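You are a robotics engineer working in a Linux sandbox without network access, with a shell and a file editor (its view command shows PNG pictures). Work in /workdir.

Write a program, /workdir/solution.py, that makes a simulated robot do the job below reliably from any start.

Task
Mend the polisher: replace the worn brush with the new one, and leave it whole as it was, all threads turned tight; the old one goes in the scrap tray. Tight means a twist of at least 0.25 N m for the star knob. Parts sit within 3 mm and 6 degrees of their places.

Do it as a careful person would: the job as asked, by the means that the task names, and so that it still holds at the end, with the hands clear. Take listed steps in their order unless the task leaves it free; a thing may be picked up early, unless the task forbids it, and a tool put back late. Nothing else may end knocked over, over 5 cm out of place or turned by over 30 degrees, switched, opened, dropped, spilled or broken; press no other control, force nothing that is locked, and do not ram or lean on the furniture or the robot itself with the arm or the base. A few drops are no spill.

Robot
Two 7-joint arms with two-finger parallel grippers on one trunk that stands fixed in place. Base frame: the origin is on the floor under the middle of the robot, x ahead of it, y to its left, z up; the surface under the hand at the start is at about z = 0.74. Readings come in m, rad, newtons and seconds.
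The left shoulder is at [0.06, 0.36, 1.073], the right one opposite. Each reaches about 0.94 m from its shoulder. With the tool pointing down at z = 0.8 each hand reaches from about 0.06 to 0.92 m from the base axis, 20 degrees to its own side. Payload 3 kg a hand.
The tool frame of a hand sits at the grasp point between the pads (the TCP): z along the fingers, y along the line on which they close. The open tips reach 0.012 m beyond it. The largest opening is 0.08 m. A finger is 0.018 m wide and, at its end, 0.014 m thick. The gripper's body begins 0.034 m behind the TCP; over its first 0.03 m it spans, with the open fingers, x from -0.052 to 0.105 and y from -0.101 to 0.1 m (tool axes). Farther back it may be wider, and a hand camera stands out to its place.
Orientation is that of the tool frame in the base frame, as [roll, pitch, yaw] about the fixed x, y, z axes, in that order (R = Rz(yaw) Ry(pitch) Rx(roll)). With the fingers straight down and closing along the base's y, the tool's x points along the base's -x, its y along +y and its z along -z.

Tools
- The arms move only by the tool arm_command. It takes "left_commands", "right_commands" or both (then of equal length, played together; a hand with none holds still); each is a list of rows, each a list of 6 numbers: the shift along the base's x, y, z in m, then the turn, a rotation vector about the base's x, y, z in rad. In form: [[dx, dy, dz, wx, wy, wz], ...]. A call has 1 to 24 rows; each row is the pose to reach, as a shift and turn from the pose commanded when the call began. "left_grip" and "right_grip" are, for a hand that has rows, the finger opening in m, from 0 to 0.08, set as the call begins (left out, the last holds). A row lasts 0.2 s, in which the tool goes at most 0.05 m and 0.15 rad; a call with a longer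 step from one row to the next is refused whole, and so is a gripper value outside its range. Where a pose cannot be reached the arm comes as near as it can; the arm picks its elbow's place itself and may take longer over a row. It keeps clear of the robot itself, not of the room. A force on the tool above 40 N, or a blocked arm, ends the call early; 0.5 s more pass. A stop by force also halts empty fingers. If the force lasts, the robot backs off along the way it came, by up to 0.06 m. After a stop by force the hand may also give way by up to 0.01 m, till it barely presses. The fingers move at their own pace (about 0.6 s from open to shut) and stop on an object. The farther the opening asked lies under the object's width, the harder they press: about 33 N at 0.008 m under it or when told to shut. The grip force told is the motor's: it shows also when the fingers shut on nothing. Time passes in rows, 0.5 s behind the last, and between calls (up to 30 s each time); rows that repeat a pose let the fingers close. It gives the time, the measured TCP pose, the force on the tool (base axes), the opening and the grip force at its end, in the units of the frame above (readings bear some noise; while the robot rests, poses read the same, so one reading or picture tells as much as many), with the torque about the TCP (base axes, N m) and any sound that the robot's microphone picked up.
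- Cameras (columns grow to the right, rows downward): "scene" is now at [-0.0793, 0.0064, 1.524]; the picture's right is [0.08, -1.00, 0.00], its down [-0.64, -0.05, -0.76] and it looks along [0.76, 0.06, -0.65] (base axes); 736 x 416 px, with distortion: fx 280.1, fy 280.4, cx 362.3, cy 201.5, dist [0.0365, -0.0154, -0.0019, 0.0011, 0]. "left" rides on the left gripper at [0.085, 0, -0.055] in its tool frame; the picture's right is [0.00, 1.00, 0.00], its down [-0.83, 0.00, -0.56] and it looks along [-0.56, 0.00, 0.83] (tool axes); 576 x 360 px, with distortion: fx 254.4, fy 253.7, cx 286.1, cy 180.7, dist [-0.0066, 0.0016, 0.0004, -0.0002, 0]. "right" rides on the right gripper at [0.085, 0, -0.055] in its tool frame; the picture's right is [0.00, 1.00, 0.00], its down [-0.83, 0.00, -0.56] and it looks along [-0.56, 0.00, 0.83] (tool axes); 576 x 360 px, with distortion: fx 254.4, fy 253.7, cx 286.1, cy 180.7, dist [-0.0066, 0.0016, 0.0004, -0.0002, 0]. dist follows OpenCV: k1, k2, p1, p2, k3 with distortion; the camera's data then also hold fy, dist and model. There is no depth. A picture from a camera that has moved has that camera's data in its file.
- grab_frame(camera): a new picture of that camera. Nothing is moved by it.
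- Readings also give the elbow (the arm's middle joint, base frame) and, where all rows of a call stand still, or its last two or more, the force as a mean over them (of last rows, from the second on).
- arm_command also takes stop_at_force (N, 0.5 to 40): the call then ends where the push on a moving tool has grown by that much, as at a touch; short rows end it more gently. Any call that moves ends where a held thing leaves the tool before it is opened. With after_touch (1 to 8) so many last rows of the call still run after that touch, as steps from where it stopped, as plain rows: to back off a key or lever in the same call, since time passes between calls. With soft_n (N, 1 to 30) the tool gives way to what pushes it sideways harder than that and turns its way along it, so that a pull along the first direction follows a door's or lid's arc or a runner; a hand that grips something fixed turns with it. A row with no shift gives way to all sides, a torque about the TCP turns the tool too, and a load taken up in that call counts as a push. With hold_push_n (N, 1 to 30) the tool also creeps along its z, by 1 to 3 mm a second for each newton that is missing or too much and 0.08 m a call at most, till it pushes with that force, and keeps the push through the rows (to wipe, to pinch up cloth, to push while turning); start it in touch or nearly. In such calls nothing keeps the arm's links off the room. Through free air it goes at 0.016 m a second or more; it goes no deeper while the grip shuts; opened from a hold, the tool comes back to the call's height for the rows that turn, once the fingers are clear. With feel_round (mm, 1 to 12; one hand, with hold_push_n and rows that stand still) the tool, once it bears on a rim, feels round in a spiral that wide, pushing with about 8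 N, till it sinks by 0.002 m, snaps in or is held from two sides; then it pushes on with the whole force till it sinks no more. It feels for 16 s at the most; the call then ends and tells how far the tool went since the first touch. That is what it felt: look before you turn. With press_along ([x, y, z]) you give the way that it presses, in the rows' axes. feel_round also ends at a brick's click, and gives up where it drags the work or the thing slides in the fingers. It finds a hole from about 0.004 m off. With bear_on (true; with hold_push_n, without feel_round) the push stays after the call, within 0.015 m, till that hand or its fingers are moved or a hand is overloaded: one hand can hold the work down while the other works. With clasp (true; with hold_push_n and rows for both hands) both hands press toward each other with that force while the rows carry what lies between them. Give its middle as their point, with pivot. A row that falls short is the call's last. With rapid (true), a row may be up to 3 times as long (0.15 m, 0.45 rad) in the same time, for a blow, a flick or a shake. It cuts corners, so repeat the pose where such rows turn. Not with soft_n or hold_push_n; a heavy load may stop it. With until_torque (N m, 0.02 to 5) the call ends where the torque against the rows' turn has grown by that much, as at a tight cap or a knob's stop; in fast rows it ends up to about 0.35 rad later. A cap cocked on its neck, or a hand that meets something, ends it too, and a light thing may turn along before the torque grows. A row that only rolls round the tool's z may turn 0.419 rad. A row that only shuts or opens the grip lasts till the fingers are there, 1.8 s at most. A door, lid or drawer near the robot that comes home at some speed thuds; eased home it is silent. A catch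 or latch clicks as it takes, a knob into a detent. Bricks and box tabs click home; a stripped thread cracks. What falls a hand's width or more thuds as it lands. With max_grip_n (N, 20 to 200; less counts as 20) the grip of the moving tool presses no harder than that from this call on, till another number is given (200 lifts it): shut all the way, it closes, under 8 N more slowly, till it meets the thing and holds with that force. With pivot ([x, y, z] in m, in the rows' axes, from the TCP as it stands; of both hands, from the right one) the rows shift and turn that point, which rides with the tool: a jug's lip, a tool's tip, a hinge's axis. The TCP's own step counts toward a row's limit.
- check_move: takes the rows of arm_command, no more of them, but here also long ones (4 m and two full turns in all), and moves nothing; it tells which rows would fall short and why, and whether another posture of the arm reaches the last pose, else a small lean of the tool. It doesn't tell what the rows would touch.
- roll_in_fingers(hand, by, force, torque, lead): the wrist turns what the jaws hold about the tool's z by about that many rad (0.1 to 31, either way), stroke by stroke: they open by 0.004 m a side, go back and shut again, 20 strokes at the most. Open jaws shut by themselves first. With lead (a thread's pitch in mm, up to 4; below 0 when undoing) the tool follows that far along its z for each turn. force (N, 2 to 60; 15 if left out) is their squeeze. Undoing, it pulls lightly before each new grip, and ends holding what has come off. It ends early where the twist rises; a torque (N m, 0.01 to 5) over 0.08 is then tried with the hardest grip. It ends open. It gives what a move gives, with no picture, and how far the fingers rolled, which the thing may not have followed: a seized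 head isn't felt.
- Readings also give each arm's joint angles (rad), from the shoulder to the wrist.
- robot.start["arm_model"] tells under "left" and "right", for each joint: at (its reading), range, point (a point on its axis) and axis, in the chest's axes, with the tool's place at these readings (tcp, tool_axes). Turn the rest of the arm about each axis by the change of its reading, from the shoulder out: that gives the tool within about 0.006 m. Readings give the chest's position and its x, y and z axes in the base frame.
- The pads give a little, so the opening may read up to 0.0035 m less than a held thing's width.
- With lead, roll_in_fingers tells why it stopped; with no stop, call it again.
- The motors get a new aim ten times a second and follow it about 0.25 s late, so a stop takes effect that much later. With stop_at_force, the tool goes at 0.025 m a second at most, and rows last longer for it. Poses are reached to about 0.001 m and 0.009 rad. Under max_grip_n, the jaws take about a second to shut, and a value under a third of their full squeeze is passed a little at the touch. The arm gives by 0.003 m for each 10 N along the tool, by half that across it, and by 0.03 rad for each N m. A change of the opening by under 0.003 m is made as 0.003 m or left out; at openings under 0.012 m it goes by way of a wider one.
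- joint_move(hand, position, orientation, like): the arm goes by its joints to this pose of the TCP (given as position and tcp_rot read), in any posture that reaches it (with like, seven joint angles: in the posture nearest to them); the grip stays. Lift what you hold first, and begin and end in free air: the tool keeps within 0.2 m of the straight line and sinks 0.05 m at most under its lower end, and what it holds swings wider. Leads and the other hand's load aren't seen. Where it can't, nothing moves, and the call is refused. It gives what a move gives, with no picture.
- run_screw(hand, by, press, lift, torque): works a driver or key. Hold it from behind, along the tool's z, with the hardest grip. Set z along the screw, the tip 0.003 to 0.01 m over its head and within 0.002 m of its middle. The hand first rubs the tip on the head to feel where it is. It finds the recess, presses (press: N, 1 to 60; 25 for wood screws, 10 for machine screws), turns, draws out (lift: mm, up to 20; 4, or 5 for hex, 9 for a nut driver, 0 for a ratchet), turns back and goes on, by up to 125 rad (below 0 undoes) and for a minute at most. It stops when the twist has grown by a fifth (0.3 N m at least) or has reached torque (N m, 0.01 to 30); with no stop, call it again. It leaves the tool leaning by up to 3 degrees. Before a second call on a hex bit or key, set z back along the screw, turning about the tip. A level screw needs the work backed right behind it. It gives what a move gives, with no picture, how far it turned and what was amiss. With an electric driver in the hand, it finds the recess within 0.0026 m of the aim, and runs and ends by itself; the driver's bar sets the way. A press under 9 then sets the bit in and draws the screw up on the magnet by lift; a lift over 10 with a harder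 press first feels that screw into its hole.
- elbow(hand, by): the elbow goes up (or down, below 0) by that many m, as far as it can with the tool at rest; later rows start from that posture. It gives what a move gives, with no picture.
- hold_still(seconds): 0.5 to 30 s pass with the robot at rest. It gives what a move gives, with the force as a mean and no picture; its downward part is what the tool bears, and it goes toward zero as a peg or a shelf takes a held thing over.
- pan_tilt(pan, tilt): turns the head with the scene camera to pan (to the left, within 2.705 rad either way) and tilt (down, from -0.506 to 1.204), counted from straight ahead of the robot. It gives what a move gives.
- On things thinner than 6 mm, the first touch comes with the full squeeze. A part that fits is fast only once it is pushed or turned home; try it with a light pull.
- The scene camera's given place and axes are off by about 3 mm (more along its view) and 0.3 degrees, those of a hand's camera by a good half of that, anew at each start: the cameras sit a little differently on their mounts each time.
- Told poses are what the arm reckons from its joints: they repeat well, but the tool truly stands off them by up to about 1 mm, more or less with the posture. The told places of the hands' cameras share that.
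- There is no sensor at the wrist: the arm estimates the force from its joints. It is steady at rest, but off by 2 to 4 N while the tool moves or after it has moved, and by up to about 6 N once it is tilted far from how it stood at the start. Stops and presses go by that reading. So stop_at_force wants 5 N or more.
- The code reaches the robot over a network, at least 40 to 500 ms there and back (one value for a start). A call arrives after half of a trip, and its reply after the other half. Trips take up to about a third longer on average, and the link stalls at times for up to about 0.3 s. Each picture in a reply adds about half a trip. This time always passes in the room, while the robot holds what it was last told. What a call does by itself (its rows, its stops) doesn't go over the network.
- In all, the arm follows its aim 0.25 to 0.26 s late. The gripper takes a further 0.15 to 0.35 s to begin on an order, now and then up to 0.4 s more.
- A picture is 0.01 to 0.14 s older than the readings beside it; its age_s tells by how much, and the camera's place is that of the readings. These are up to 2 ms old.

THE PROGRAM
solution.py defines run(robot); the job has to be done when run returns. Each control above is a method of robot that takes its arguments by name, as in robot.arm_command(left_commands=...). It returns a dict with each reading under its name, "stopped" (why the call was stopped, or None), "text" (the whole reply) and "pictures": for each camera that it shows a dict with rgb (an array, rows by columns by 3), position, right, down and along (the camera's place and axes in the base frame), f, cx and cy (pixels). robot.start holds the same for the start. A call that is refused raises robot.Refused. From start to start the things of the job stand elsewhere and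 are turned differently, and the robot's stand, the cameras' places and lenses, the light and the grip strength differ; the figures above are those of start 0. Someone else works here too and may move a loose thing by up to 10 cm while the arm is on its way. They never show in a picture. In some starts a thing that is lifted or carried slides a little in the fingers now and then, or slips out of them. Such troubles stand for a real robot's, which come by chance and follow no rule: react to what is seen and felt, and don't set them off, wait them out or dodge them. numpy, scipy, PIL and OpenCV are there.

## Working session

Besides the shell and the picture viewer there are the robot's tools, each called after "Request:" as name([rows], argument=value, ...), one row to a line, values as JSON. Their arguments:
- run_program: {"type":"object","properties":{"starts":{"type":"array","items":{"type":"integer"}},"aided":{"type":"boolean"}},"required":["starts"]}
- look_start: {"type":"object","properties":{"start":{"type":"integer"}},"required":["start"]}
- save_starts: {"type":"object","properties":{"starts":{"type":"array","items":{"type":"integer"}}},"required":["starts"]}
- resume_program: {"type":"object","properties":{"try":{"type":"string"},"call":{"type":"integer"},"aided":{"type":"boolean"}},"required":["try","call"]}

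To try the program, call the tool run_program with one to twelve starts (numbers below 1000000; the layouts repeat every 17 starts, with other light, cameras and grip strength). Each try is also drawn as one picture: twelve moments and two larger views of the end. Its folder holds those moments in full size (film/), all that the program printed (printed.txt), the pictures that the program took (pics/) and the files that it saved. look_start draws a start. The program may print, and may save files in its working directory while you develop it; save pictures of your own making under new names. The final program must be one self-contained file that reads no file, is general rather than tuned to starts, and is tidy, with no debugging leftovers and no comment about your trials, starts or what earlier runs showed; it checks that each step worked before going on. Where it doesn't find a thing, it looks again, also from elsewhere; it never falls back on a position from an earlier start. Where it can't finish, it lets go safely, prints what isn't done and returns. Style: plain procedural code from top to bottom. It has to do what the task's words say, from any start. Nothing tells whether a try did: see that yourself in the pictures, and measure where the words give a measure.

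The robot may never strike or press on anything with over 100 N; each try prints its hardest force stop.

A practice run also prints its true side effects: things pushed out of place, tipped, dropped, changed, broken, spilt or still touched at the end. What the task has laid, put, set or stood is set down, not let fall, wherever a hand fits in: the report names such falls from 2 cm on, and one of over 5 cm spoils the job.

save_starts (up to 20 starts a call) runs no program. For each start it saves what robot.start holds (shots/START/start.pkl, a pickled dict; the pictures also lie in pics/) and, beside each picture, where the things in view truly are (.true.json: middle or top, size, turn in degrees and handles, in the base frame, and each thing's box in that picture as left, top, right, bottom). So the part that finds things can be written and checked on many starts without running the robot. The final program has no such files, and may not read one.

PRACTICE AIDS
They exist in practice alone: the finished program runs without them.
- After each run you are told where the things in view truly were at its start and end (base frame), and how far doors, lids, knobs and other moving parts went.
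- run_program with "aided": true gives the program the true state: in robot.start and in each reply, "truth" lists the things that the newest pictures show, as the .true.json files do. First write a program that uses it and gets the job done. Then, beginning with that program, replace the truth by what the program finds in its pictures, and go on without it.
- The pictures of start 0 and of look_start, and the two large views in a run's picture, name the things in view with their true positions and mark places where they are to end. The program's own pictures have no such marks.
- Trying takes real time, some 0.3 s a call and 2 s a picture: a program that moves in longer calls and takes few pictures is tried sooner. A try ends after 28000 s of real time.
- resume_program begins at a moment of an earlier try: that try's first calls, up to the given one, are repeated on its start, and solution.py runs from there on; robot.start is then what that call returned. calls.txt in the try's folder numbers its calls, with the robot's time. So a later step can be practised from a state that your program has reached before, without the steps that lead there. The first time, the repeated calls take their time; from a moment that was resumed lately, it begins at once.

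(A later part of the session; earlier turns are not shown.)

```bash
cd /workdir; cut -c1-260 runs/009_start108/log.txt
```

```text
plan star knob (np.float64(1.3496565755812864), 'left') [ 0.3  0.8  0.1  1.  -0.1  1.3  0. ] [ 0.3  0.2  0.2  2.  -0.1  0.9  0. ]
knob t 7.0 [0.7904, 0.1182, 0.9959] F [-0.2, 0.9, 0.0] Mz 0.07 op 0.0801 0.1 [0.791, 0.119, 0.961] rel [1, 1, -35] tilt 0 yaw -145.0 
knob t 10.3 [0.7907, 0.1195, 0.9972] F [0.2, 0.4, 0.9] Mz 0.08 op 0.0599 0.0 [0.791, 0.119, 0.961] rel [0, -1, -36] tilt 0 yaw -145.0 
grip t 13.2 [0.7913, 0.1188, 0.9678] F [-0.8, -1.7, 1.2] Mz 0.03 op 0.0395 37.1 [0.791, 0.119, 0.961] rel [0, 0, -7] tilt 0 yaw -145.0 
undo 4.6 q [ 0.42  0.85 -0.16  1.05  0.13  1.25  1.38] t 16.1 [0.7899, 0.1179, 0.9685] F [-7.1, 1.2, 1.6] Mz -0.06 op 0.0395 36.7 [0.791, 0.119, 0.962] rel [1, 1, -7] tilt 0 yaw 116.0 
grip t 22.3 [0.7913, 0.1188, 0.9686] F [0.4, 0.7, 0.1] Mz 0.02 op 0.0395 37.4 [0.791, 0.119, 0.962] rel [0, 0, -7] tilt 0 yaw 117.0 
undo 9.0 q [ 0.42  0.85 -0.17  1.05  0.13  1.25  1.39] t 25.0 [0.7899, 0.1177, 0.9694] F [-5.6, 0.2, -1.9] Mz 0.04 op 0.0392 36.8 [0.791, 0.119, 0.964] rel [1, 1, -5] tilt 0 yaw 15.0 
grip t 31.2 [0.7912, 0.1185, 0.97] F [-0.9, 1.5, 1.5] Mz 0.08 op 0.0398 36.6 [0.791, 0.119, 0.964] rel [0, 1, -6] tilt 0 yaw 15.0 
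undo 13.5 q [ 0.42  0.85 -0.17  1.04  0.13  1.25  1.39] t 34.0 [0.7899, 0.1172, 0.9708] F [-8.5, 0.6, 1.3] Mz 0.05 op 0.0398 37.1 [0.791, 0.118, 0.965] rel [1, 1, -6] tilt 0 yaw -88.0 
grip t 40.3 [0.7908, 0.1182, 0.9711] F [-0.2, 0.0, 1.1] Mz -0.1 op 0.0386 37.1 [0.791, 0.118, 0.965] rel [0, 0, -6] tilt 0 yaw -88.0 
undo 18.0 q [ 0.42  0.85 -0.17  1.04  0.13  1.26  1.39] t 43.1 [0.7901, 0.1176, 0.972] F [-4.2, 0.8, 0.7] Mz -0.12 op 0.0386 36.9 [0.791, 0.118, 0.966] rel [1, 0, -6] tilt 0 yaw 169.0 
grip t 49.2 [0.7917, 0.118, 0.9722] F [0.9, -1.4, 1.2] Mz 0.15 op 0.0398 37.2 [0.791, 0.118, 0.966] rel [-1, 0, -6] tilt 0 yaw 169.0 
undo 22.5 q [ 0.42  0.85 -0.17  1.04  0.14  1.26  1.39] t 51.9 [0.79, 0.1169, 0.9731] F [-6.7, -0.3, 1.7] Mz 0.09 op 0.0398 36.6 [0.791, 0.118, 0.967] rel [1, 1, -6] tilt 0 yaw 67.0 
grip t 58.0 [0.7912, 0.118, 0.9736] F [1.4, -2.3, 1.5] Mz 0.28 op 0.0386 36.8 [0.791, 0.118, 0.967] rel [0, 0, -7] tilt 0 yaw 67.0 
undo 27.0 q [ 0.42  0.85 -0.17  1.04  0.13  1.26  1.39] t 60.8 [0.79, 0.1172, 0.9743] F [-7.2, -0.1, 1.6] Mz 0.06 op 0.0386 36.5 [0.791, 0.118, 0.968] rel [1, 1, -6] tilt 0 yaw -35.0 
grip t 66.8 [0.7915, 0.1178, 0.9744] F [-0.1, -1.6, 1.1] Mz -0.04 op 0.0389 37.1 [0.791, 0.118, 0.968] rel [0, 0, -6] tilt 0 yaw -35.0 
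undo 31.5 q [ 0.42  0.85 -0.17  1.03  0.13  1.27  1.39] t 69.6 [0.7899, 0.117, 0.9756] F [-6.3, -1.2, 3.2] Mz 0.0 op 0.0389 37.0 [0.791, 0.118, 0.969] rel [1, 1, -7] tilt 0 yaw -137.0 
grip t 75.6 [0.791, 0.1178, 0.975] F [2.5, -2.9, 0.9] Mz 0.11 op 0.0398 36.9 [0.791, 0.118, 0.969] rel [0, 0, -6] tilt 0 yaw -137.0 
undo 36.0 q [ 0.42  0.85 -0.17  1.03  0.13  1.27  1.39] t 78.3 [0.7901, 0.1176, 0.976] F [-3.2, -0.7, 0.8] Mz -0.06 op 0.0398 37.2 [0.791, 0.118, 0.97] rel [1, 0, -6] tilt 0 yaw 120.0 
pull t 79.7 [0.7901, 0.1176, 0.976] F [0.1, 0.6, 0.4] Mz -0.01 op 0.0398 36.9 [0.791, 0.118, 0.97] rel [1, 0, -6] tilt 0 yaw 120.0 ['stopped in row 4 (left hand): the force on the tool changed by as much as was asked; the c']
grip t 86.3 [0.7901, 0.1183, 0.9762] F [-0.2, 3.6, 1.6] Mz -0.02 op 0.0389 36.5 [0.791, 0.118, 0.97] rel [1, 0, -6] tilt 0 yaw 121.0 
undo 40.5 q [ 0.42  0.85 -0.17  1.03  0.13  1.28  1.38] t 89.2 [0.7901, 0.1182, 0.9767] F [0.8, -0.4, 1.0] Mz -0.03 op 0.0389 36.5 [0.791, 0.118, 0.971] rel [1, 0, -6] tilt 0 yaw 18.0 
pull t 90.6 [0.7903, 0.1169, 0.9849] F [0.2, 0.4, -0.2] Mz -0.18 op 0.0389 36.6 [0.791, 0.117, 0.979] rel [1, 0, -6] tilt 0 yaw 17.0 
off t 91.5 [0.79, 0.1194, 0.9966] F [-0.1, 1.3, 1.4] Mz -0.01 op 0.0389 36.8 [0.79, 0.119, 0.991] rel [0, 0, -6] tilt 0 yaw 17.0 
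carried t 95.0 [0.5797, 0.0904, 0.9793] F [-0.2, -0.4, 1.2] Mz 0.12 op 0.0389 37.0 [0.58, 0.09, 0.974] rel [0, 0, -5] tilt 1 yaw -73.0 
low t 96.9 [0.5801, 0.0896, 0.7686] F [0.5, 1.0, -0.3] Mz -0.02 op 0.0389 36.9 [0.58, 0.09, 0.763] rel [0, 0, -6] tilt 0 yaw -73.0 
touch t 98.9 [0.5803, 0.0897, 0.7575] F [0.1, 0.7, 2.5] Mz 0.29 op 0.0389 36.4 [0.581, 0.09, 0.752] rel [1, 0, -5] tilt 0 yaw -73.0 ['stopped in row 7 (left hand): the force on the tool changed by as much as was asked; the c']
laid t 102.0 [0.5799, 0.0906, 0.98] F [0.3, 0.8, 3.1] Mz -0.11 op 0.0599 0.0 [0.581, 0.09, 0.751] rel [1, -1, -229] tilt 0 yaw -73.0 
plan brass collar (np.float64(1.272459895988513), 'left') [ 0.4  0.8 -0.1  1.   0.1  1.3 -0. ] [ 0.3  0.2 -0.2  2.   0.1  0.9 -0. ]
above t 105.4 [0.7908, 0.1187, 0.9934] F [-0.8, 0.0, 1.5] Mz 0.16 op 0.0599 0.0 [0.791, 0.118, 0.941] rel [0, -1, -52] tilt 0 yaw -144.0 
gripped t 108.0 [0.7909, 0.1183, 0.9478] F [0.8, -1.5, 1.7] Mz 0.07 op 0.0274 36.7 [0.791, 0.118, 0.941] rel [0, 0, -7] tilt 0 yaw -145.0 
off t 109.8 [0.7912, 0.1199, 0.9936] F [-0.8, 1.2, 0.9] Mz 0.15 op 0.0274 36.9 [0.791, 0.12, 0.987] rel [0, 0, -7] tilt 0 yaw -145.0 
carried t 113.3 [0.6397, 0.2701, 0.9798] F [-0.4, 1.7, 0.4] Mz 0.02 op 0.0274 37.0 [0.64, 0.27, 0.973] rel [0, 0, -7] tilt 1 yaw -135.0 
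low t 115.2 [0.6401, 0.2704, 0.7658] F [0.0, -0.7, 0.4] Mz 0.01 op 0.0274 37.2 [0.64, 0.271, 0.759] rel [0, 1, -7] tilt 0 yaw -135.0 
touch t 117.1 [0.64, 0.2696, 0.7556] F [-0.9, 1.1, 1.9] Mz 0.17 op 0.0274 37.0 [0.64, 0.27, 0.749] rel [0, 0, -7] tilt 0 yaw -136.0 ['stopped in row 6 (left hand): the force on the tool changed by as much as was asked; the c']
laid t 120.3 [0.6394, 0.27, 0.9806] F [-0.3, 0.4, 1.8] Mz -0.03 op 0.0594 0.1 [0.64, 0.27, 0.749] rel [1, 0, -232] tilt 0 yaw -136.0 
plan wool buff (np.float64(0.7746927832702626), 'left') [ 0.2  0.6 -0.1  1.4  1.   1.   1.4] [-0.1  0.4 -0.1  1.9  1.   1.1  1. ]
above t 123.4 [0.7914, 0.1188, 1.0202] F [0.2, 0.7, -1.0] Mz 0.13 op 0.0594 0.2 [0.791, 0.118, 0.909] rel [0, -1, -111] tilt 0 yaw -144.0 
gripped t 127.0 [0.7905, 0.1188, 0.9297] F [1.0, 1.2, 0.5] Mz 0.06 op 0.0305 37.1 [0.791, 0.118, 0.909] rel [1, -1, -21] tilt 0 yaw -146.0 
off t 129.4 [0.791, 0.1198, 1.021] F [0.9, -0.9, -1.5] Mz -0.14 op 0.0305 36.9 [0.792, 0.119, 1.0] rel [1, -1, -21] tilt 0 yaw -146.0 
carried t 131.8 [0.6992, 0.3905, 0.9795] F [1.2, 0.2, 0.1] Mz 0.06 op 0.0305 36.6 [0.7, 0.39, 0.959] rel [1, -1, -21] tilt 0 yaw -140.0 
low t 133.6 [0.7007, 0.3893, 0.7926] F [-0.1, -0.2, 0.2] Mz 0.26 op 0.0305 36.6 [0.701, 0.389, 0.772] rel [0, 0, -21] tilt 0 yaw -140.0 
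touch t 135.4 [0.7008, 0.3898, 0.7835] F [1.0, -0.1, -0.5] Mz 0.24 op 0.0305 37.1 [0.701, 0.389, 0.763] rel [0, -1, -20] tilt 0 yaw -140.0 ['stopped in row 6 (left hand): the force on the tool changed by as much as was asked; the c']
laid t 138.4 [0.6992, 0.3904, 0.9807] F [1.2, -1.0, 0.1] Mz -0.04 op 0.0605 0.1 [0.701, 0.389, 0.763] rel [2, -1, -218] tilt 0 yaw -140.0 
plan worn brush (np.float64(1.2629958936892207), 'right') [ 0.4  0.9  0.3  1.1 -1.1  0.7 -1.9] [ 0.1  1.   0.3  1.1 -1.1  0.6 -1.9]
above t 144.8 [0.7903, 0.1192, 1.021] F [1.0, 0.4, 3.1] Mz 0.03 op 0.0801 0.0 [0.791, 0.118, 0.863] rel [1, -1, -158] tilt 0 yaw -145.0 
gripped t 148.8 [0.7919, 0.1184, 0.8832] F [1.3, 1.6, 2.2] Mz -0.19 op 0.0305 37.0 [0.791, 0.118, 0.863] rel [-1, 0, -20] tilt 0 yaw -145.0 
off t 152.0 [0.7907, 0.1199, 1.0205] F [-0.9, 0.2, -1.3] Mz -0.24 op 0.0305 37.6 [0.79, 0.12, 1.001] rel [-1, 0, -20] tilt 0 yaw -144.0 
carried t 154.4 [0.9205, -0.1925, 0.9803] F [-0.3, 1.9, 1.2] Mz -0.2 op 0.0305 37.2 [0.92, -0.193, 0.96] rel [0, -1, -20] tilt 0 yaw -167.0 
low t 156.2 [0.9202, -0.1918, 0.7964] F [-0.8, 0.9, 2.7] Mz -0.12 op 0.0305 37.7 [0.92, -0.192, 0.776] rel [0, 0, -20] tilt 1 yaw -166.0 
touch t 158.1 [0.9208, -0.1922, 0.7873] F [0.3, 0.5, 2.0] Mz -0.19 op 0.0302 37.1 [0.92, -0.192, 0.767] rel [-1, 0, -20] tilt 0 yaw -166.0 ['stopped in row 6 (right hand): the force on the tool changed by as much as was asked; the ']
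laid t 161.1 [0.9198, -0.192, 0.9803] F [-0.7, 2.2, 1.1] Mz -0.27 op 0.0602 0.1 [0.919, -0.192, 0.767] rel [-1, 0, -213] tilt 0 yaw -166.0 
plan new brush (np.float64(0.44725899273444214), 'left') [ 0.2  0.6 -0.1  1.4  1.   1.   1.4] [ 0.1  0.7 -0.1  1.5  1.1  1.   1.3]
high t 169.4 [0.8241, 0.2945, 0.9802] F [-0.2, -1.5, -0.4] Mz 0.18 op 0.0605 0.1 [0.824, 0.294, 0.763] rel [0, -1, -217] tilt 0 yaw -3.0 
near t 171.1 [0.8244, 0.2937, 0.8256] F [0.3, 0.1, -0.1] Mz 0.0 op 0.0605 0.2 [0.824, 0.294, 0.763] rel [0, 0, -63] tilt 0 yaw -3.0 
picked t 174.4 [0.8233, 0.294, 0.7833] F [-0.3, 1.5, 0.0] Mz 0.03 op 0.0311 37.2 [0.824, 0.294, 0.763] rel [1, 0, -20] tilt 0 yaw -3.0 
lifted t 176.3 [0.8242, 0.2941, 0.9804] F [0.0, 0.6, -0.7] Mz 0.0 op 0.0311 36.8 [0.825, 0.294, 0.96] rel [1, 0, -20] tilt 0 yaw -3.0 
brought t 179.8 [0.791, 0.1204, 1.0211] F [0.0, 0.6, 0.0] Mz 0.09 op 0.0311 37.2 [0.792, 0.12, 1.001] rel [1, 0, -20] tilt 0 yaw -16.0 
aim off 2.5 [-0.002  0.001] t 181.7 [0.7888, 0.1203, 1.0097] F [0.7, -0.4, -0.3] Mz 0.25 op 0.0311 36.5 [0.789, 0.12, 0.99] rel [0, 0, -20] tilt 0 yaw -16.0 
enter depth 12.2 t 183.6 [0.7891, 0.1211, 0.9938] F [1.7, -0.2, -0.6] Mz 0.16 op 0.0308 36.4 [0.79, 0.12, 0.974] rel [1, -1, -20] tilt 5 yaw -14.0 
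seat t 190.1 [0.7905, 0.1182, 0.8832] F [0.1, -0.3, -0.1] Mz 0.34 op 0.0302 34.1 [0.791, 0.119, 0.863] rel [1, 1, -20] tilt 0 yaw -9.0 ['stopped in row 24 (left hand): the force on the tool changed by as much as was asked; the ']
on t 193.4 [0.79, 0.1191, 1.021] F [1.6, 0.5, -1.7] Mz 0.02 op 0.0602 0.1 [0.791, 0.119, 0.863] rel [1, 0, -158] tilt 0 yaw -9.0 
plan wool buff (np.float64(0.5945825498606464), 'left') [ 0.2  0.6 -0.1  1.4  1.   1.   1.4] [-0.1  0.4 -0.1  1.9  1.   1.1  1. ]
high t 195.6 [0.6997, 0.3904, 0.9796] F [1.0, -1.2, -0.3] Mz 0.15 op 0.0602 0.0 [0.701, 0.389, 0.763] rel [1, -1, -217] tilt 0 yaw -140.0 
near t 197.2 [0.7013, 0.3884, 0.8263] F [-0.6, 0.7, 0.4] Mz 0.26 op 0.0602 0.0 [0.701, 0.389, 0.763] rel [0, 1, -63] tilt 0 yaw -140.0 
picked t 200.4 [0.7009, 0.3893, 0.7833] F [-0.4, 0.1, -0.4] Mz 0.25 op 0.0305 36.6 [0.701, 0.389, 0.763] rel [0, 0, -20] tilt 0 yaw -140.0 
lifted t 202.2 [0.701, 0.3889, 0.9804] F [1.6, 0.0, -0.7] Mz -0.11 op 0.0305 37.2 [0.702, 0.389, 0.96] rel [1, 0, -20] tilt 0 yaw -140.0 
brought t 204.8 [0.7913, 0.1186, 1.0205] F [1.4, -1.0, -0.8] Mz 0.1 op 0.0305 36.5 [0.792, 0.119, 1.001] rel [1, 0, -20] tilt 0 yaw -146.0 
aim off 2.5 [-0.002  0.002] t 205.9 [0.7887, 0.1215, 1.0106] F [1.6, -0.2, 0.1] Mz 0.18 op 0.0305 36.7 [0.789, 0.121, 0.991] rel [0, -1, -20] tilt 1 yaw -146.0 
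enter depth 0.0 t 207.5 [0.7885, 0.1215, 1.006] F [0.6, 0.5, 0.3] Mz 0.26 op 0.0305 37.1 [0.789, 0.121, 0.986] rel [1, -1, -20] tilt 1 yaw -146.0 ['stopped in row 5 (left hand): the force on the tool changed by as much as was asked; the c']
aim off 0.0 [-0.001  0.   ] t 209.4 [0.7897, 0.1193, 1.0096] F [0.7, 0.5, -0.2] Mz 0.03 op 0.0305 37.1 [0.79, 0.119, 0.99] rel [0, 0, -20] tilt 0 yaw -146.0 
enter depth 11.9 t 211.4 [0.79, 0.119, 0.9941] F [1.2, 0.7, 1.5] Mz 0.2 op 0.0305 37.2 [0.791, 0.119, 0.974] rel [1, 0, -20] tilt 0 yaw -146.0 
seat t 216.2 [0.79, 0.1188, 0.9292] F [0.6, -0.6, 1.1] Mz 0.3 op 0.0305 37.6 [0.791, 0.119, 0.909] rel [1, 0, -20] tilt 0 yaw -146.0 ['stopped in row 16 (left hand): the force on the tool changed by as much as was asked; the ']
on t 219.1 [0.7899, 0.1192, 1.0206] F [-0.6, -0.4, -0.1] Mz 0.21 op 0.0605 0.0 [0.791, 0.119, 0.909] rel [1, 0, -112] tilt 0 yaw -146.0 
plan brass collar (np.float64(1.2573668019198128), 'left') [ 0.4  0.8 -0.1  1.   0.1  1.3  1. ] [ 0.5  0.2 -0.4  2.   0.1  0.9  1. ]
high t 221.3 [0.6401, 0.2703, 0.98] F [-0.1, 0.0, 1.0] Mz 0.13 op 0.0605 0.1 [0.64, 0.27, 0.749] rel [0, 0, -231] tilt 0 yaw -136.0 
near t 223.2 [0.6402, 0.2695, 0.7974] F [-0.4, 0.5, 2.4] Mz 0.12 op 0.0605 0.0 [0.64, 0.27, 0.749] rel [0, 1, -48] tilt 0 yaw -136.0 
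picked t 226.5 [0.6399, 0.2697, 0.7565] F [0.2, 1.9, 0.6] Mz 0.14 op 0.0269 37.2 [0.64, 0.27, 0.749] rel [0, 0, -7] tilt 0 yaw -135.0 
lifted t 228.6 [0.6393, 0.2707, 0.9802] F [-0.5, 1.0, 1.0] Mz -0.06 op 0.0269 36.8 [0.64, 0.271, 0.973] rel [1, 0, -7] tilt 1 yaw -135.0 
brought t 231.9 [0.7912, 0.119, 0.9932] F [-0.7, 0.4, 0.5] Mz 0.18 op 0.0269 36.9 [0.791, 0.119, 0.986] rel [0, 0, -7] tilt 1 yaw -145.0 
aim off 3.0 [-0.003  0.   ] t 233.0 [0.7876, 0.1189, 0.9833] F [-0.2, 0.5, -0.2] Mz 0.12 op 0.0269 37.2 [0.788, 0.119, 0.976] rel [0, 0, -7] tilt 0 yaw -145.0 
enter depth 12.0 t 234.9 [0.7896, 0.118, 0.9665] F [4.1, -1.0, 2.8] Mz 0.07 op 0.0263 37.0 [0.79, 0.118, 0.959] rel [0, 0, -8] tilt 3 yaw -137.0 
seat t 237.8 [0.7907, 0.1181, 0.9482] F [-1.0, 0.0, 1.2] Mz 0.27 op 0.0263 36.8 [0.791, 0.118, 0.941] rel [0, 0, -7] tilt 0 yaw -138.0 ['stopped in row 6 (left hand): the force on the tool changed by as much as was asked; the c']
on t 240.3 [0.7914, 0.1192, 0.9936] F [-0.9, 0.4, 1.2] Mz 0.14 op 0.0602 0.0 [0.791, 0.118, 0.941] rel [0, -1, -53] tilt 0 yaw -138.0 
plan star knob (np.float64(1.163006980230939), 'left') [ 0.4  0.8 -0.1  1.   0.1  1.3  1. ] [ 0.5  0.2 -0.   2.   0.   0.9  1. ]
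high t 243.8 [0.5793, 0.09, 0.9796] F [-1.1, -0.2, 0.0] Mz 0.03 op 0.0602 0.0 [0.581, 0.09, 0.751] rel [2, 0, -229] tilt 0 yaw -73.0 
near t 245.6 [0.5817, 0.0899, 0.8034] F [-1.1, 1.2, 1.0] Mz 0.15 op 0.0602 0.0 [0.581, 0.09, 0.751] rel [-1, 0, -52] tilt 0 yaw -73.0 
picked t 248.7 [0.581, 0.09, 0.7585] F [0.7, 0.6, 1.1] Mz 0.09 op 0.0381 36.9 [0.581, 0.09, 0.752] rel [0, 0, -6] tilt 0 yaw -73.0 
lifted t 250.8 [0.5807, 0.0904, 0.98] F [-1.3, 1.4, -0.1] Mz 0.06 op 0.0381 37.3 [0.58, 0.09, 0.973] rel [-1, 0, -7] tilt 1 yaw -73.0 
brought t 254.2 [0.7914, 0.1194, 0.9971] F [0.2, 0.1, 1.6] Mz 0.13 op 0.0381 36.9 [0.791, 0.119, 0.99] rel [0, 0, -7] tilt 0 yaw -64.0 
aim off 2.5 [-0.002  0.001] t 255.2 [0.7892, 0.1207, 0.985] F [0.0, 0.0, 2.3] Mz 0.08 op 0.0381 36.9 [0.789, 0.12, 0.978] rel [0, -1, -7] tilt 0 yaw -64.0 
enter depth 0.1 t 256.8 [0.7901, 0.1215, 0.9814] F [-0.7, 1.1, 1.4] Mz 0.02 op 0.0381 36.8 [0.79, 0.121, 0.974] rel [0, -1, -7] tilt 0 yaw -64.0 ['stopped in row 5 (left hand): the force on the tool changed by as much as was asked; the c']
aim off 0.0 [0. 0.] t 258.7 [0.7912, 0.1189, 0.9853] F [0.8, 1.0, -0.2] Mz -0.05 op 0.0381 36.8 [0.791, 0.119, 0.978] rel [0, 0, -7] tilt 0 yaw -64.0 
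enter depth 4.2 t 260.5 [0.7909, 0.1186, 0.9773] F [0.5, 1.4, 1.8] Mz 0.03 op 0.0381 37.3 [0.791, 0.118, 0.97] rel [0, -1, -7] tilt 0 yaw -64.0 ['stopped in row 6 (left hand): the force on the tool changed by as much as was asked; the c']
turn 4.1 t 264.3 [0.7894, 0.1182, 0.9768] F [-4.7, -2.2, 3.3] Mz 0.19 op 0.0381 37.3 [0.791, 0.118, 0.969] rel [2, 0, -8] tilt 0 yaw 59.0 
grip t 270.5 [0.7912, 0.12, 0.9763] F [-1.0, 1.4, 0.9] Mz 0.21 op 0.0392 37.2 [0.791, 0.118, 0.969] rel [0, -2, -7] tilt 0 yaw 59.0 
turn 8.6 t 273.3 [0.7889, 0.1187, 0.9755] F [-7.8, 0.1, 3.4] Mz 0.0 op 0.0392 37.1 [0.791, 0.118, 0.969] rel [2, -1, -7] tilt 0 yaw 162.0 
grip t 279.3 [0.7913, 0.1199, 0.9752] F [0.1, 1.2, 1.4] Mz 0.01 op 0.0389 36.5 [0.791, 0.118, 0.968] rel [0, -2, -7] tilt 0 yaw 162.0 
turn 13.1 t 282.1 [0.7889, 0.1187, 0.9746] F [-9.3, -0.6, 2.6] Mz 0.03 op 0.0386 36.8 [0.791, 0.118, 0.967] rel [2, -1, -8] tilt 0 yaw -95.0 
grip t 288.2 [0.7915, 0.1201, 0.9745] F [0.6, 0.5, 1.0] Mz 0.12 op 0.0386 36.5 [0.791, 0.118, 0.967] rel [0, -2, -8] tilt 0 yaw -95.0 
turn 17.6 t 291.0 [0.7889, 0.1191, 0.974] F [-10.3, 0.9, 5.7] Mz 0.16 op 0.0386 36.1 [0.792, 0.119, 0.966] rel [3, 0, -8] tilt 0 yaw 8.0 
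grip t 297.5 [0.791, 0.1196, 0.973] F [0.5, -1.4, 0.1] Mz -0.1 op 0.0392 37.1 [0.791, 0.118, 0.966] rel [0, -2, -7] tilt 0 yaw 7.0 
turn 22.1 t 301.2 [0.789, 0.1184, 0.9721] F [-5.3, -3.1, 1.7] Mz 0.1 op 0.0392 36.8 [0.791, 0.118, 0.965] rel [2, 0, -7] tilt 0 yaw 110.0 
grip t 307.4 [0.7915, 0.1204, 0.9719] F [-0.3, 0.1, 1.8] Mz 0.17 op 0.0381 36.4 [0.791, 0.118, 0.965] rel [0, -2, -7] tilt 0 yaw 110.0 
turn 26.5 t 310.2 [0.7883, 0.1189, 0.9712] F [-9.8, 0.8, 2.8] Mz -0.06 op 0.0381 37.0 [0.791, 0.118, 0.964] rel [3, -1, -7] tilt 0 yaw -147.0 
grip t 317.7 [0.7913, 0.12, 0.9707] F [0.3, 2.1, 0.6] Mz -0.03 op 0.0392 36.1 [0.791, 0.118, 0.964] rel [0, -2, -7] tilt 0 yaw -147.0 
turn 30.1 t 320.4 [0.7891, 0.1168, 0.97] F [-2.7, -3.5, 1.7] Mz 0.14 op 0.0392 37.3 [0.791, 0.118, 0.963] rel [2, 1, -7] tilt 0 yaw 9.0 
tighten t 368.8 [0.7906, 0.118, 0.9686] F [0.3, 1.0, 1.7] Mz 0.0 op 0.0608 0.0 [0.791, 0.118, 0.961] rel [0, 0, -8] tilt 0 yaw -81.0 ['fingers rolled: 7.732', 'strokes: 5', 'stopped: the twist at the wrist rose to the torque asked for']
done t 370.0 [0.7904, 0.1193, 0.996] F [-0.3, 0.5, 0.7] Mz -0.04 op 0.0608 0.0 [0.791, 0.118, 0.961] rel [1, -1, -35] tilt 0 yaw -81.0 
```

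```bash
cd /workdir; for s in 104 105 109 117; do echo == $s; grep -v '^ ' runs/009_start$s/log.txt | tail -n 9 | cut -c1-300; done; ls runs/009_start104
```

```text
== 104
seat t 272.9 [0.5953, -0.0157, 0.9476] F [0.5, -0.3, -0.1] Mz 0.03 op 0.0276 37.5 [0.595, -0.016, 0.941] rel [0, 0, -7] tilt 0 yaw -120.0 ['stopped in row 6 (right hand): the force on the tool changed by as much as was asked; the ']
on t 275.9 [0.5947, -0.0157, 0.9935] F [0.2, 0.0, -1.9] Mz -0.09 op 0.0604 0.1 [0.595, -0.016, 0.941] rel [0, 0, -53] tilt 0 yaw -120.0 
plan star knob (np.float64(0.9420428740530664), 'right') [ 0.4  0.3  0.2  1.8 -0.1  1.   0.1] [ 0.3  0.1  0.6  2.2 -0.1  0.9  0.1]
high t 279.6 [0.3994, 0.0704, 0.9801] F [1.0, -0.6, 0.0] Mz -0.11 op 0.0604 0.0 [0.4, 0.069, 0.751] rel [1, -1, -229] tilt 0 yaw -113.0 
near t 281.8 [0.4007, 0.0689, 0.8032] F [0.9, 0.2, -0.4] Mz -0.08 op 0.0604 0.0 [0.4, 0.069, 0.751] rel [-1, 0, -52] tilt 0 yaw -113.0 
picked t 285.6 [0.3999, 0.0687, 0.7582] F [-0.1, 0.0, -0.5] Mz -0.09 op 0.0382 38.0 [0.401, 0.068, 0.752] rel [1, -1, -6] tilt 1 yaw -114.0 
Traceback (most recent call last):
<run_path>.Failed: stopped in row 6 (right hand): the held thing left the tool; the commanded pose is now the measured one

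== 105
low t 97.7 [0.5596, -0.0498, 0.7694] F [0.1, -0.6, -1.3] Mz 0.01 op 0.0382 36.9 [0.56, -0.049, 0.76] rel [0, 1, -9] tilt 1 yaw -86.0 
touch t 99.6 [0.5604, -0.0498, 0.7609] F [0.3, -0.3, -0.3] Mz 0.25 op 0.0382 37.1 [0.56, -0.05, 0.752] rel [0, 0, -9] tilt 1 yaw -86.0 ['stopped in row 5 (left hand): the force on the tool changed by as much as was asked; the c']
laid t 102.9 [0.5593, -0.0508, 0.9804] F [-0.2, 0.2, 0.6] Mz 0.1 op 0.0602 0.1 [0.56, -0.05, 0.751] rel [1, 1, -229] tilt 0 yaw -86.0 
plan brass collar (np.float64(1.5016090930401493), 'left') [ 0.3  0.6  0.1  1.5 -0.   1.1 -1.6] [ 0.3 -0.   0.   2.3  0.   0.8 -1.6]
above t 105.7 [0.7181, 0.0947, 0.993] F [1.2, -0.3, 0.3] Mz 0.05 op 0.0602 0.1 [0.718, 0.094, 0.941] rel [0, -1, -52] tilt 0 yaw -71.0 
gripped t 109.1 [0.718, 0.093, 0.948] F [0.0, 0.0, 1.2] Mz -0.03 op 0.0264 36.4 [0.718, 0.094, 0.941] rel [0, 1, -7] tilt 0 yaw -76.0 
Traceback (most recent call last):
<run_path>.Failed: stopped in row 5 (left hand): the held thing left the tool; the commanded pose is now the measured one

== 109
low t 153.5 [0.5999, 0.2511, 0.7943] F [-1.2, 1.0, 0.6] Mz -0.03 op 0.0303 32.7 [0.6, 0.251, 0.773] rel [0, 0, -21] tilt 0 yaw -43.0 
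touch t 155.3 [0.5997, 0.2512, 0.7892] F [-0.5, 0.4, 2.0] Mz 0.13 op 0.0303 32.8 [0.6, 0.251, 0.768] rel [0, 0, -21] tilt 0 yaw -43.0 ['stopped in row 3 (left hand): the force on the tool changed by as much as was asked; the c']
laid t 158.8 [0.6, 0.2501, 0.9798] F [-0.2, -0.4, 2.3] Mz 0.25 op 0.0602 0.0 [0.6, 0.251, 0.763] rel [0, 1, -217] tilt 0 yaw -43.0 
plan worn brush (np.float64(0.8702992050285137), 'right') [ 0.4  0.7 -0.1  1.3  1.   1.   1.4] [ 0.1  0.4 -0.1  1.8  1.   1.1  1.1]
above t 166.0 [0.765, 0.0017, 1.0213] F [-1.0, 1.8, 1.0] Mz 0.0 op 0.0801 0.0 [0.765, 0.002, 0.863] rel [0, 0, -158] tilt 0 yaw -86.0 
gripped t 170.7 [0.7646, 0.0015, 0.8829] F [-2.3, 0.2, 0.4] Mz -0.1 op 0.0308 33.6 [0.765, 0.002, 0.863] rel [0, 0, -20] tilt 0 yaw -86.0 
Traceback (most recent call last):
<run_path>.Failed: stopped in row 6 (right hand): the held thing left the tool; the commanded pose is now the measured one

== 117
grip t 82.6 [0.7735, -0.1627, 0.9774] F [-3.2, -0.6, 0.2] Mz 0.11 op 0.0387 30.1 [0.774, -0.163, 0.97] rel [1, 0, -7] tilt 0 yaw -145.0 
undo 40.2 q [-0.12  0.78  0.58  1.26 -0.42  1.21 -2.86] t 85.3 [0.7739, -0.1628, 0.9788] F [-2.8, 0.0, -0.5] Mz -0.02 op 0.0387 29.9 [0.774, -0.163, 0.971] rel [0, 0, -8] tilt 0 yaw 110.0 
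pull t 86.7 [0.7741, -0.1626, 0.9869] F [-2.0, 0.0, -0.6] Mz -0.17 op 0.0387 30.3 [0.774, -0.163, 0.979] rel [0, 0, -8] tilt 0 yaw 110.0 
off t 87.7 [0.7741, -0.1627, 0.9966] F [-1.4, 0.4, -0.5] Mz -0.11 op 0.0387 30.2 [0.774, -0.163, 0.989] rel [0, 0, -8] tilt 0 yaw 110.0 
carried t 93.2 [0.5603, -0.1699, 0.9805] F [-1.4, 1.0, 0.1] Mz 0.04 op 0.0381 29.6 [0.561, -0.17, 0.968] rel [1, 0, -13] tilt 0 yaw -54.0 
low t 95.2 [0.5594, -0.17, 0.7673] F [-2.6, -0.3, 0.1] Mz 0.1 op 0.0381 30.2 [0.56, -0.17, 0.755] rel [1, 0, -12] tilt 0 yaw -54.0 
Traceback (most recent call last):
<run_path>.Failed: stopped in row 4 (right hand): the force on the tool passed its limit at 40 N (the readings are from after the stop); the commanded pose is now the measured one

001_scene_survey.pkl
001_scene_survey.png
002_right_knob1.pkl
002_right_knob1.png
003_right_knob2.pkl
003_right_knob2.png
004_right_off_knob.pkl
004_right_off_knob.png
005_right_low.pkl
005_right_low.png
006_right_above_llar.pkl
006_right_above_llar.png
007_right_gripped_llar.pkl
007_right_gripped_llar.png
008_right_off_llar.pkl
008_right_off_llar.png
009_right_low.pkl
009_right_low.png
010_right_above_buff.pkl
010_right_above_buff.png
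011_right_gripped_buff.pkl
011_right_gripped_buff.png
012_right_off_buff.pkl
012_right_off_buff.png
013_right_low.pkl
013_right_low.png
014_right_above_rush.pkl
014_right_above_rush.png
015_right_gripped_rush.pkl
015_right_gripped_rush.png
016_right_off_rush.pkl
016_right_off_rush.png
017_right_low.pkl
017_right_low.png
018_right_tray.pkl
018_right_tray.png
019_scene_mid.pkl
019_scene_mid.png
020_left_bare.pkl
020_left_bare.png
021_left_high_rush.pkl
021_left_high_rush.png
022_left_near_rush.pkl
022_left_near_rush.png
023_left_picked_rush.pkl
023_left_picked_rush.png
024_left_brought_rush.pkl
024_left_brought_rush.png
025_left_on_rush.pkl
025_left_on_rush.png
026_right_high_buff.pkl
026_right_high_buff.png
027_right_near_buff.pkl
027_right_near_buff.png
028_right_picked_buff.pkl
028_right_picked_buff.png
029_right_brought_buff.pkl
029_right_brought_buff.png
030_right_on_buff.pkl
030_right_on_buff.png
031_right_high_llar.pkl
031_right_high_llar.png
032_right_near_llar.pkl
032_right_near_llar.png
033_right_picked_llar.pkl
033_right_picked_llar.png
034_right_brought_llar.pkl
034_right_brought_llar.png
035_right_on_llar.pkl
035_right_on_llar.png
036_right_high_knob.pkl
036_right_high_knob.png
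037_right_near_knob.pkl
037_right_near_knob.png
038_right_picked_knob.pkl
038_right_picked_knob.png
calls.txt
film
film.png
log.txt
pics
printed.txt
solution.py
```

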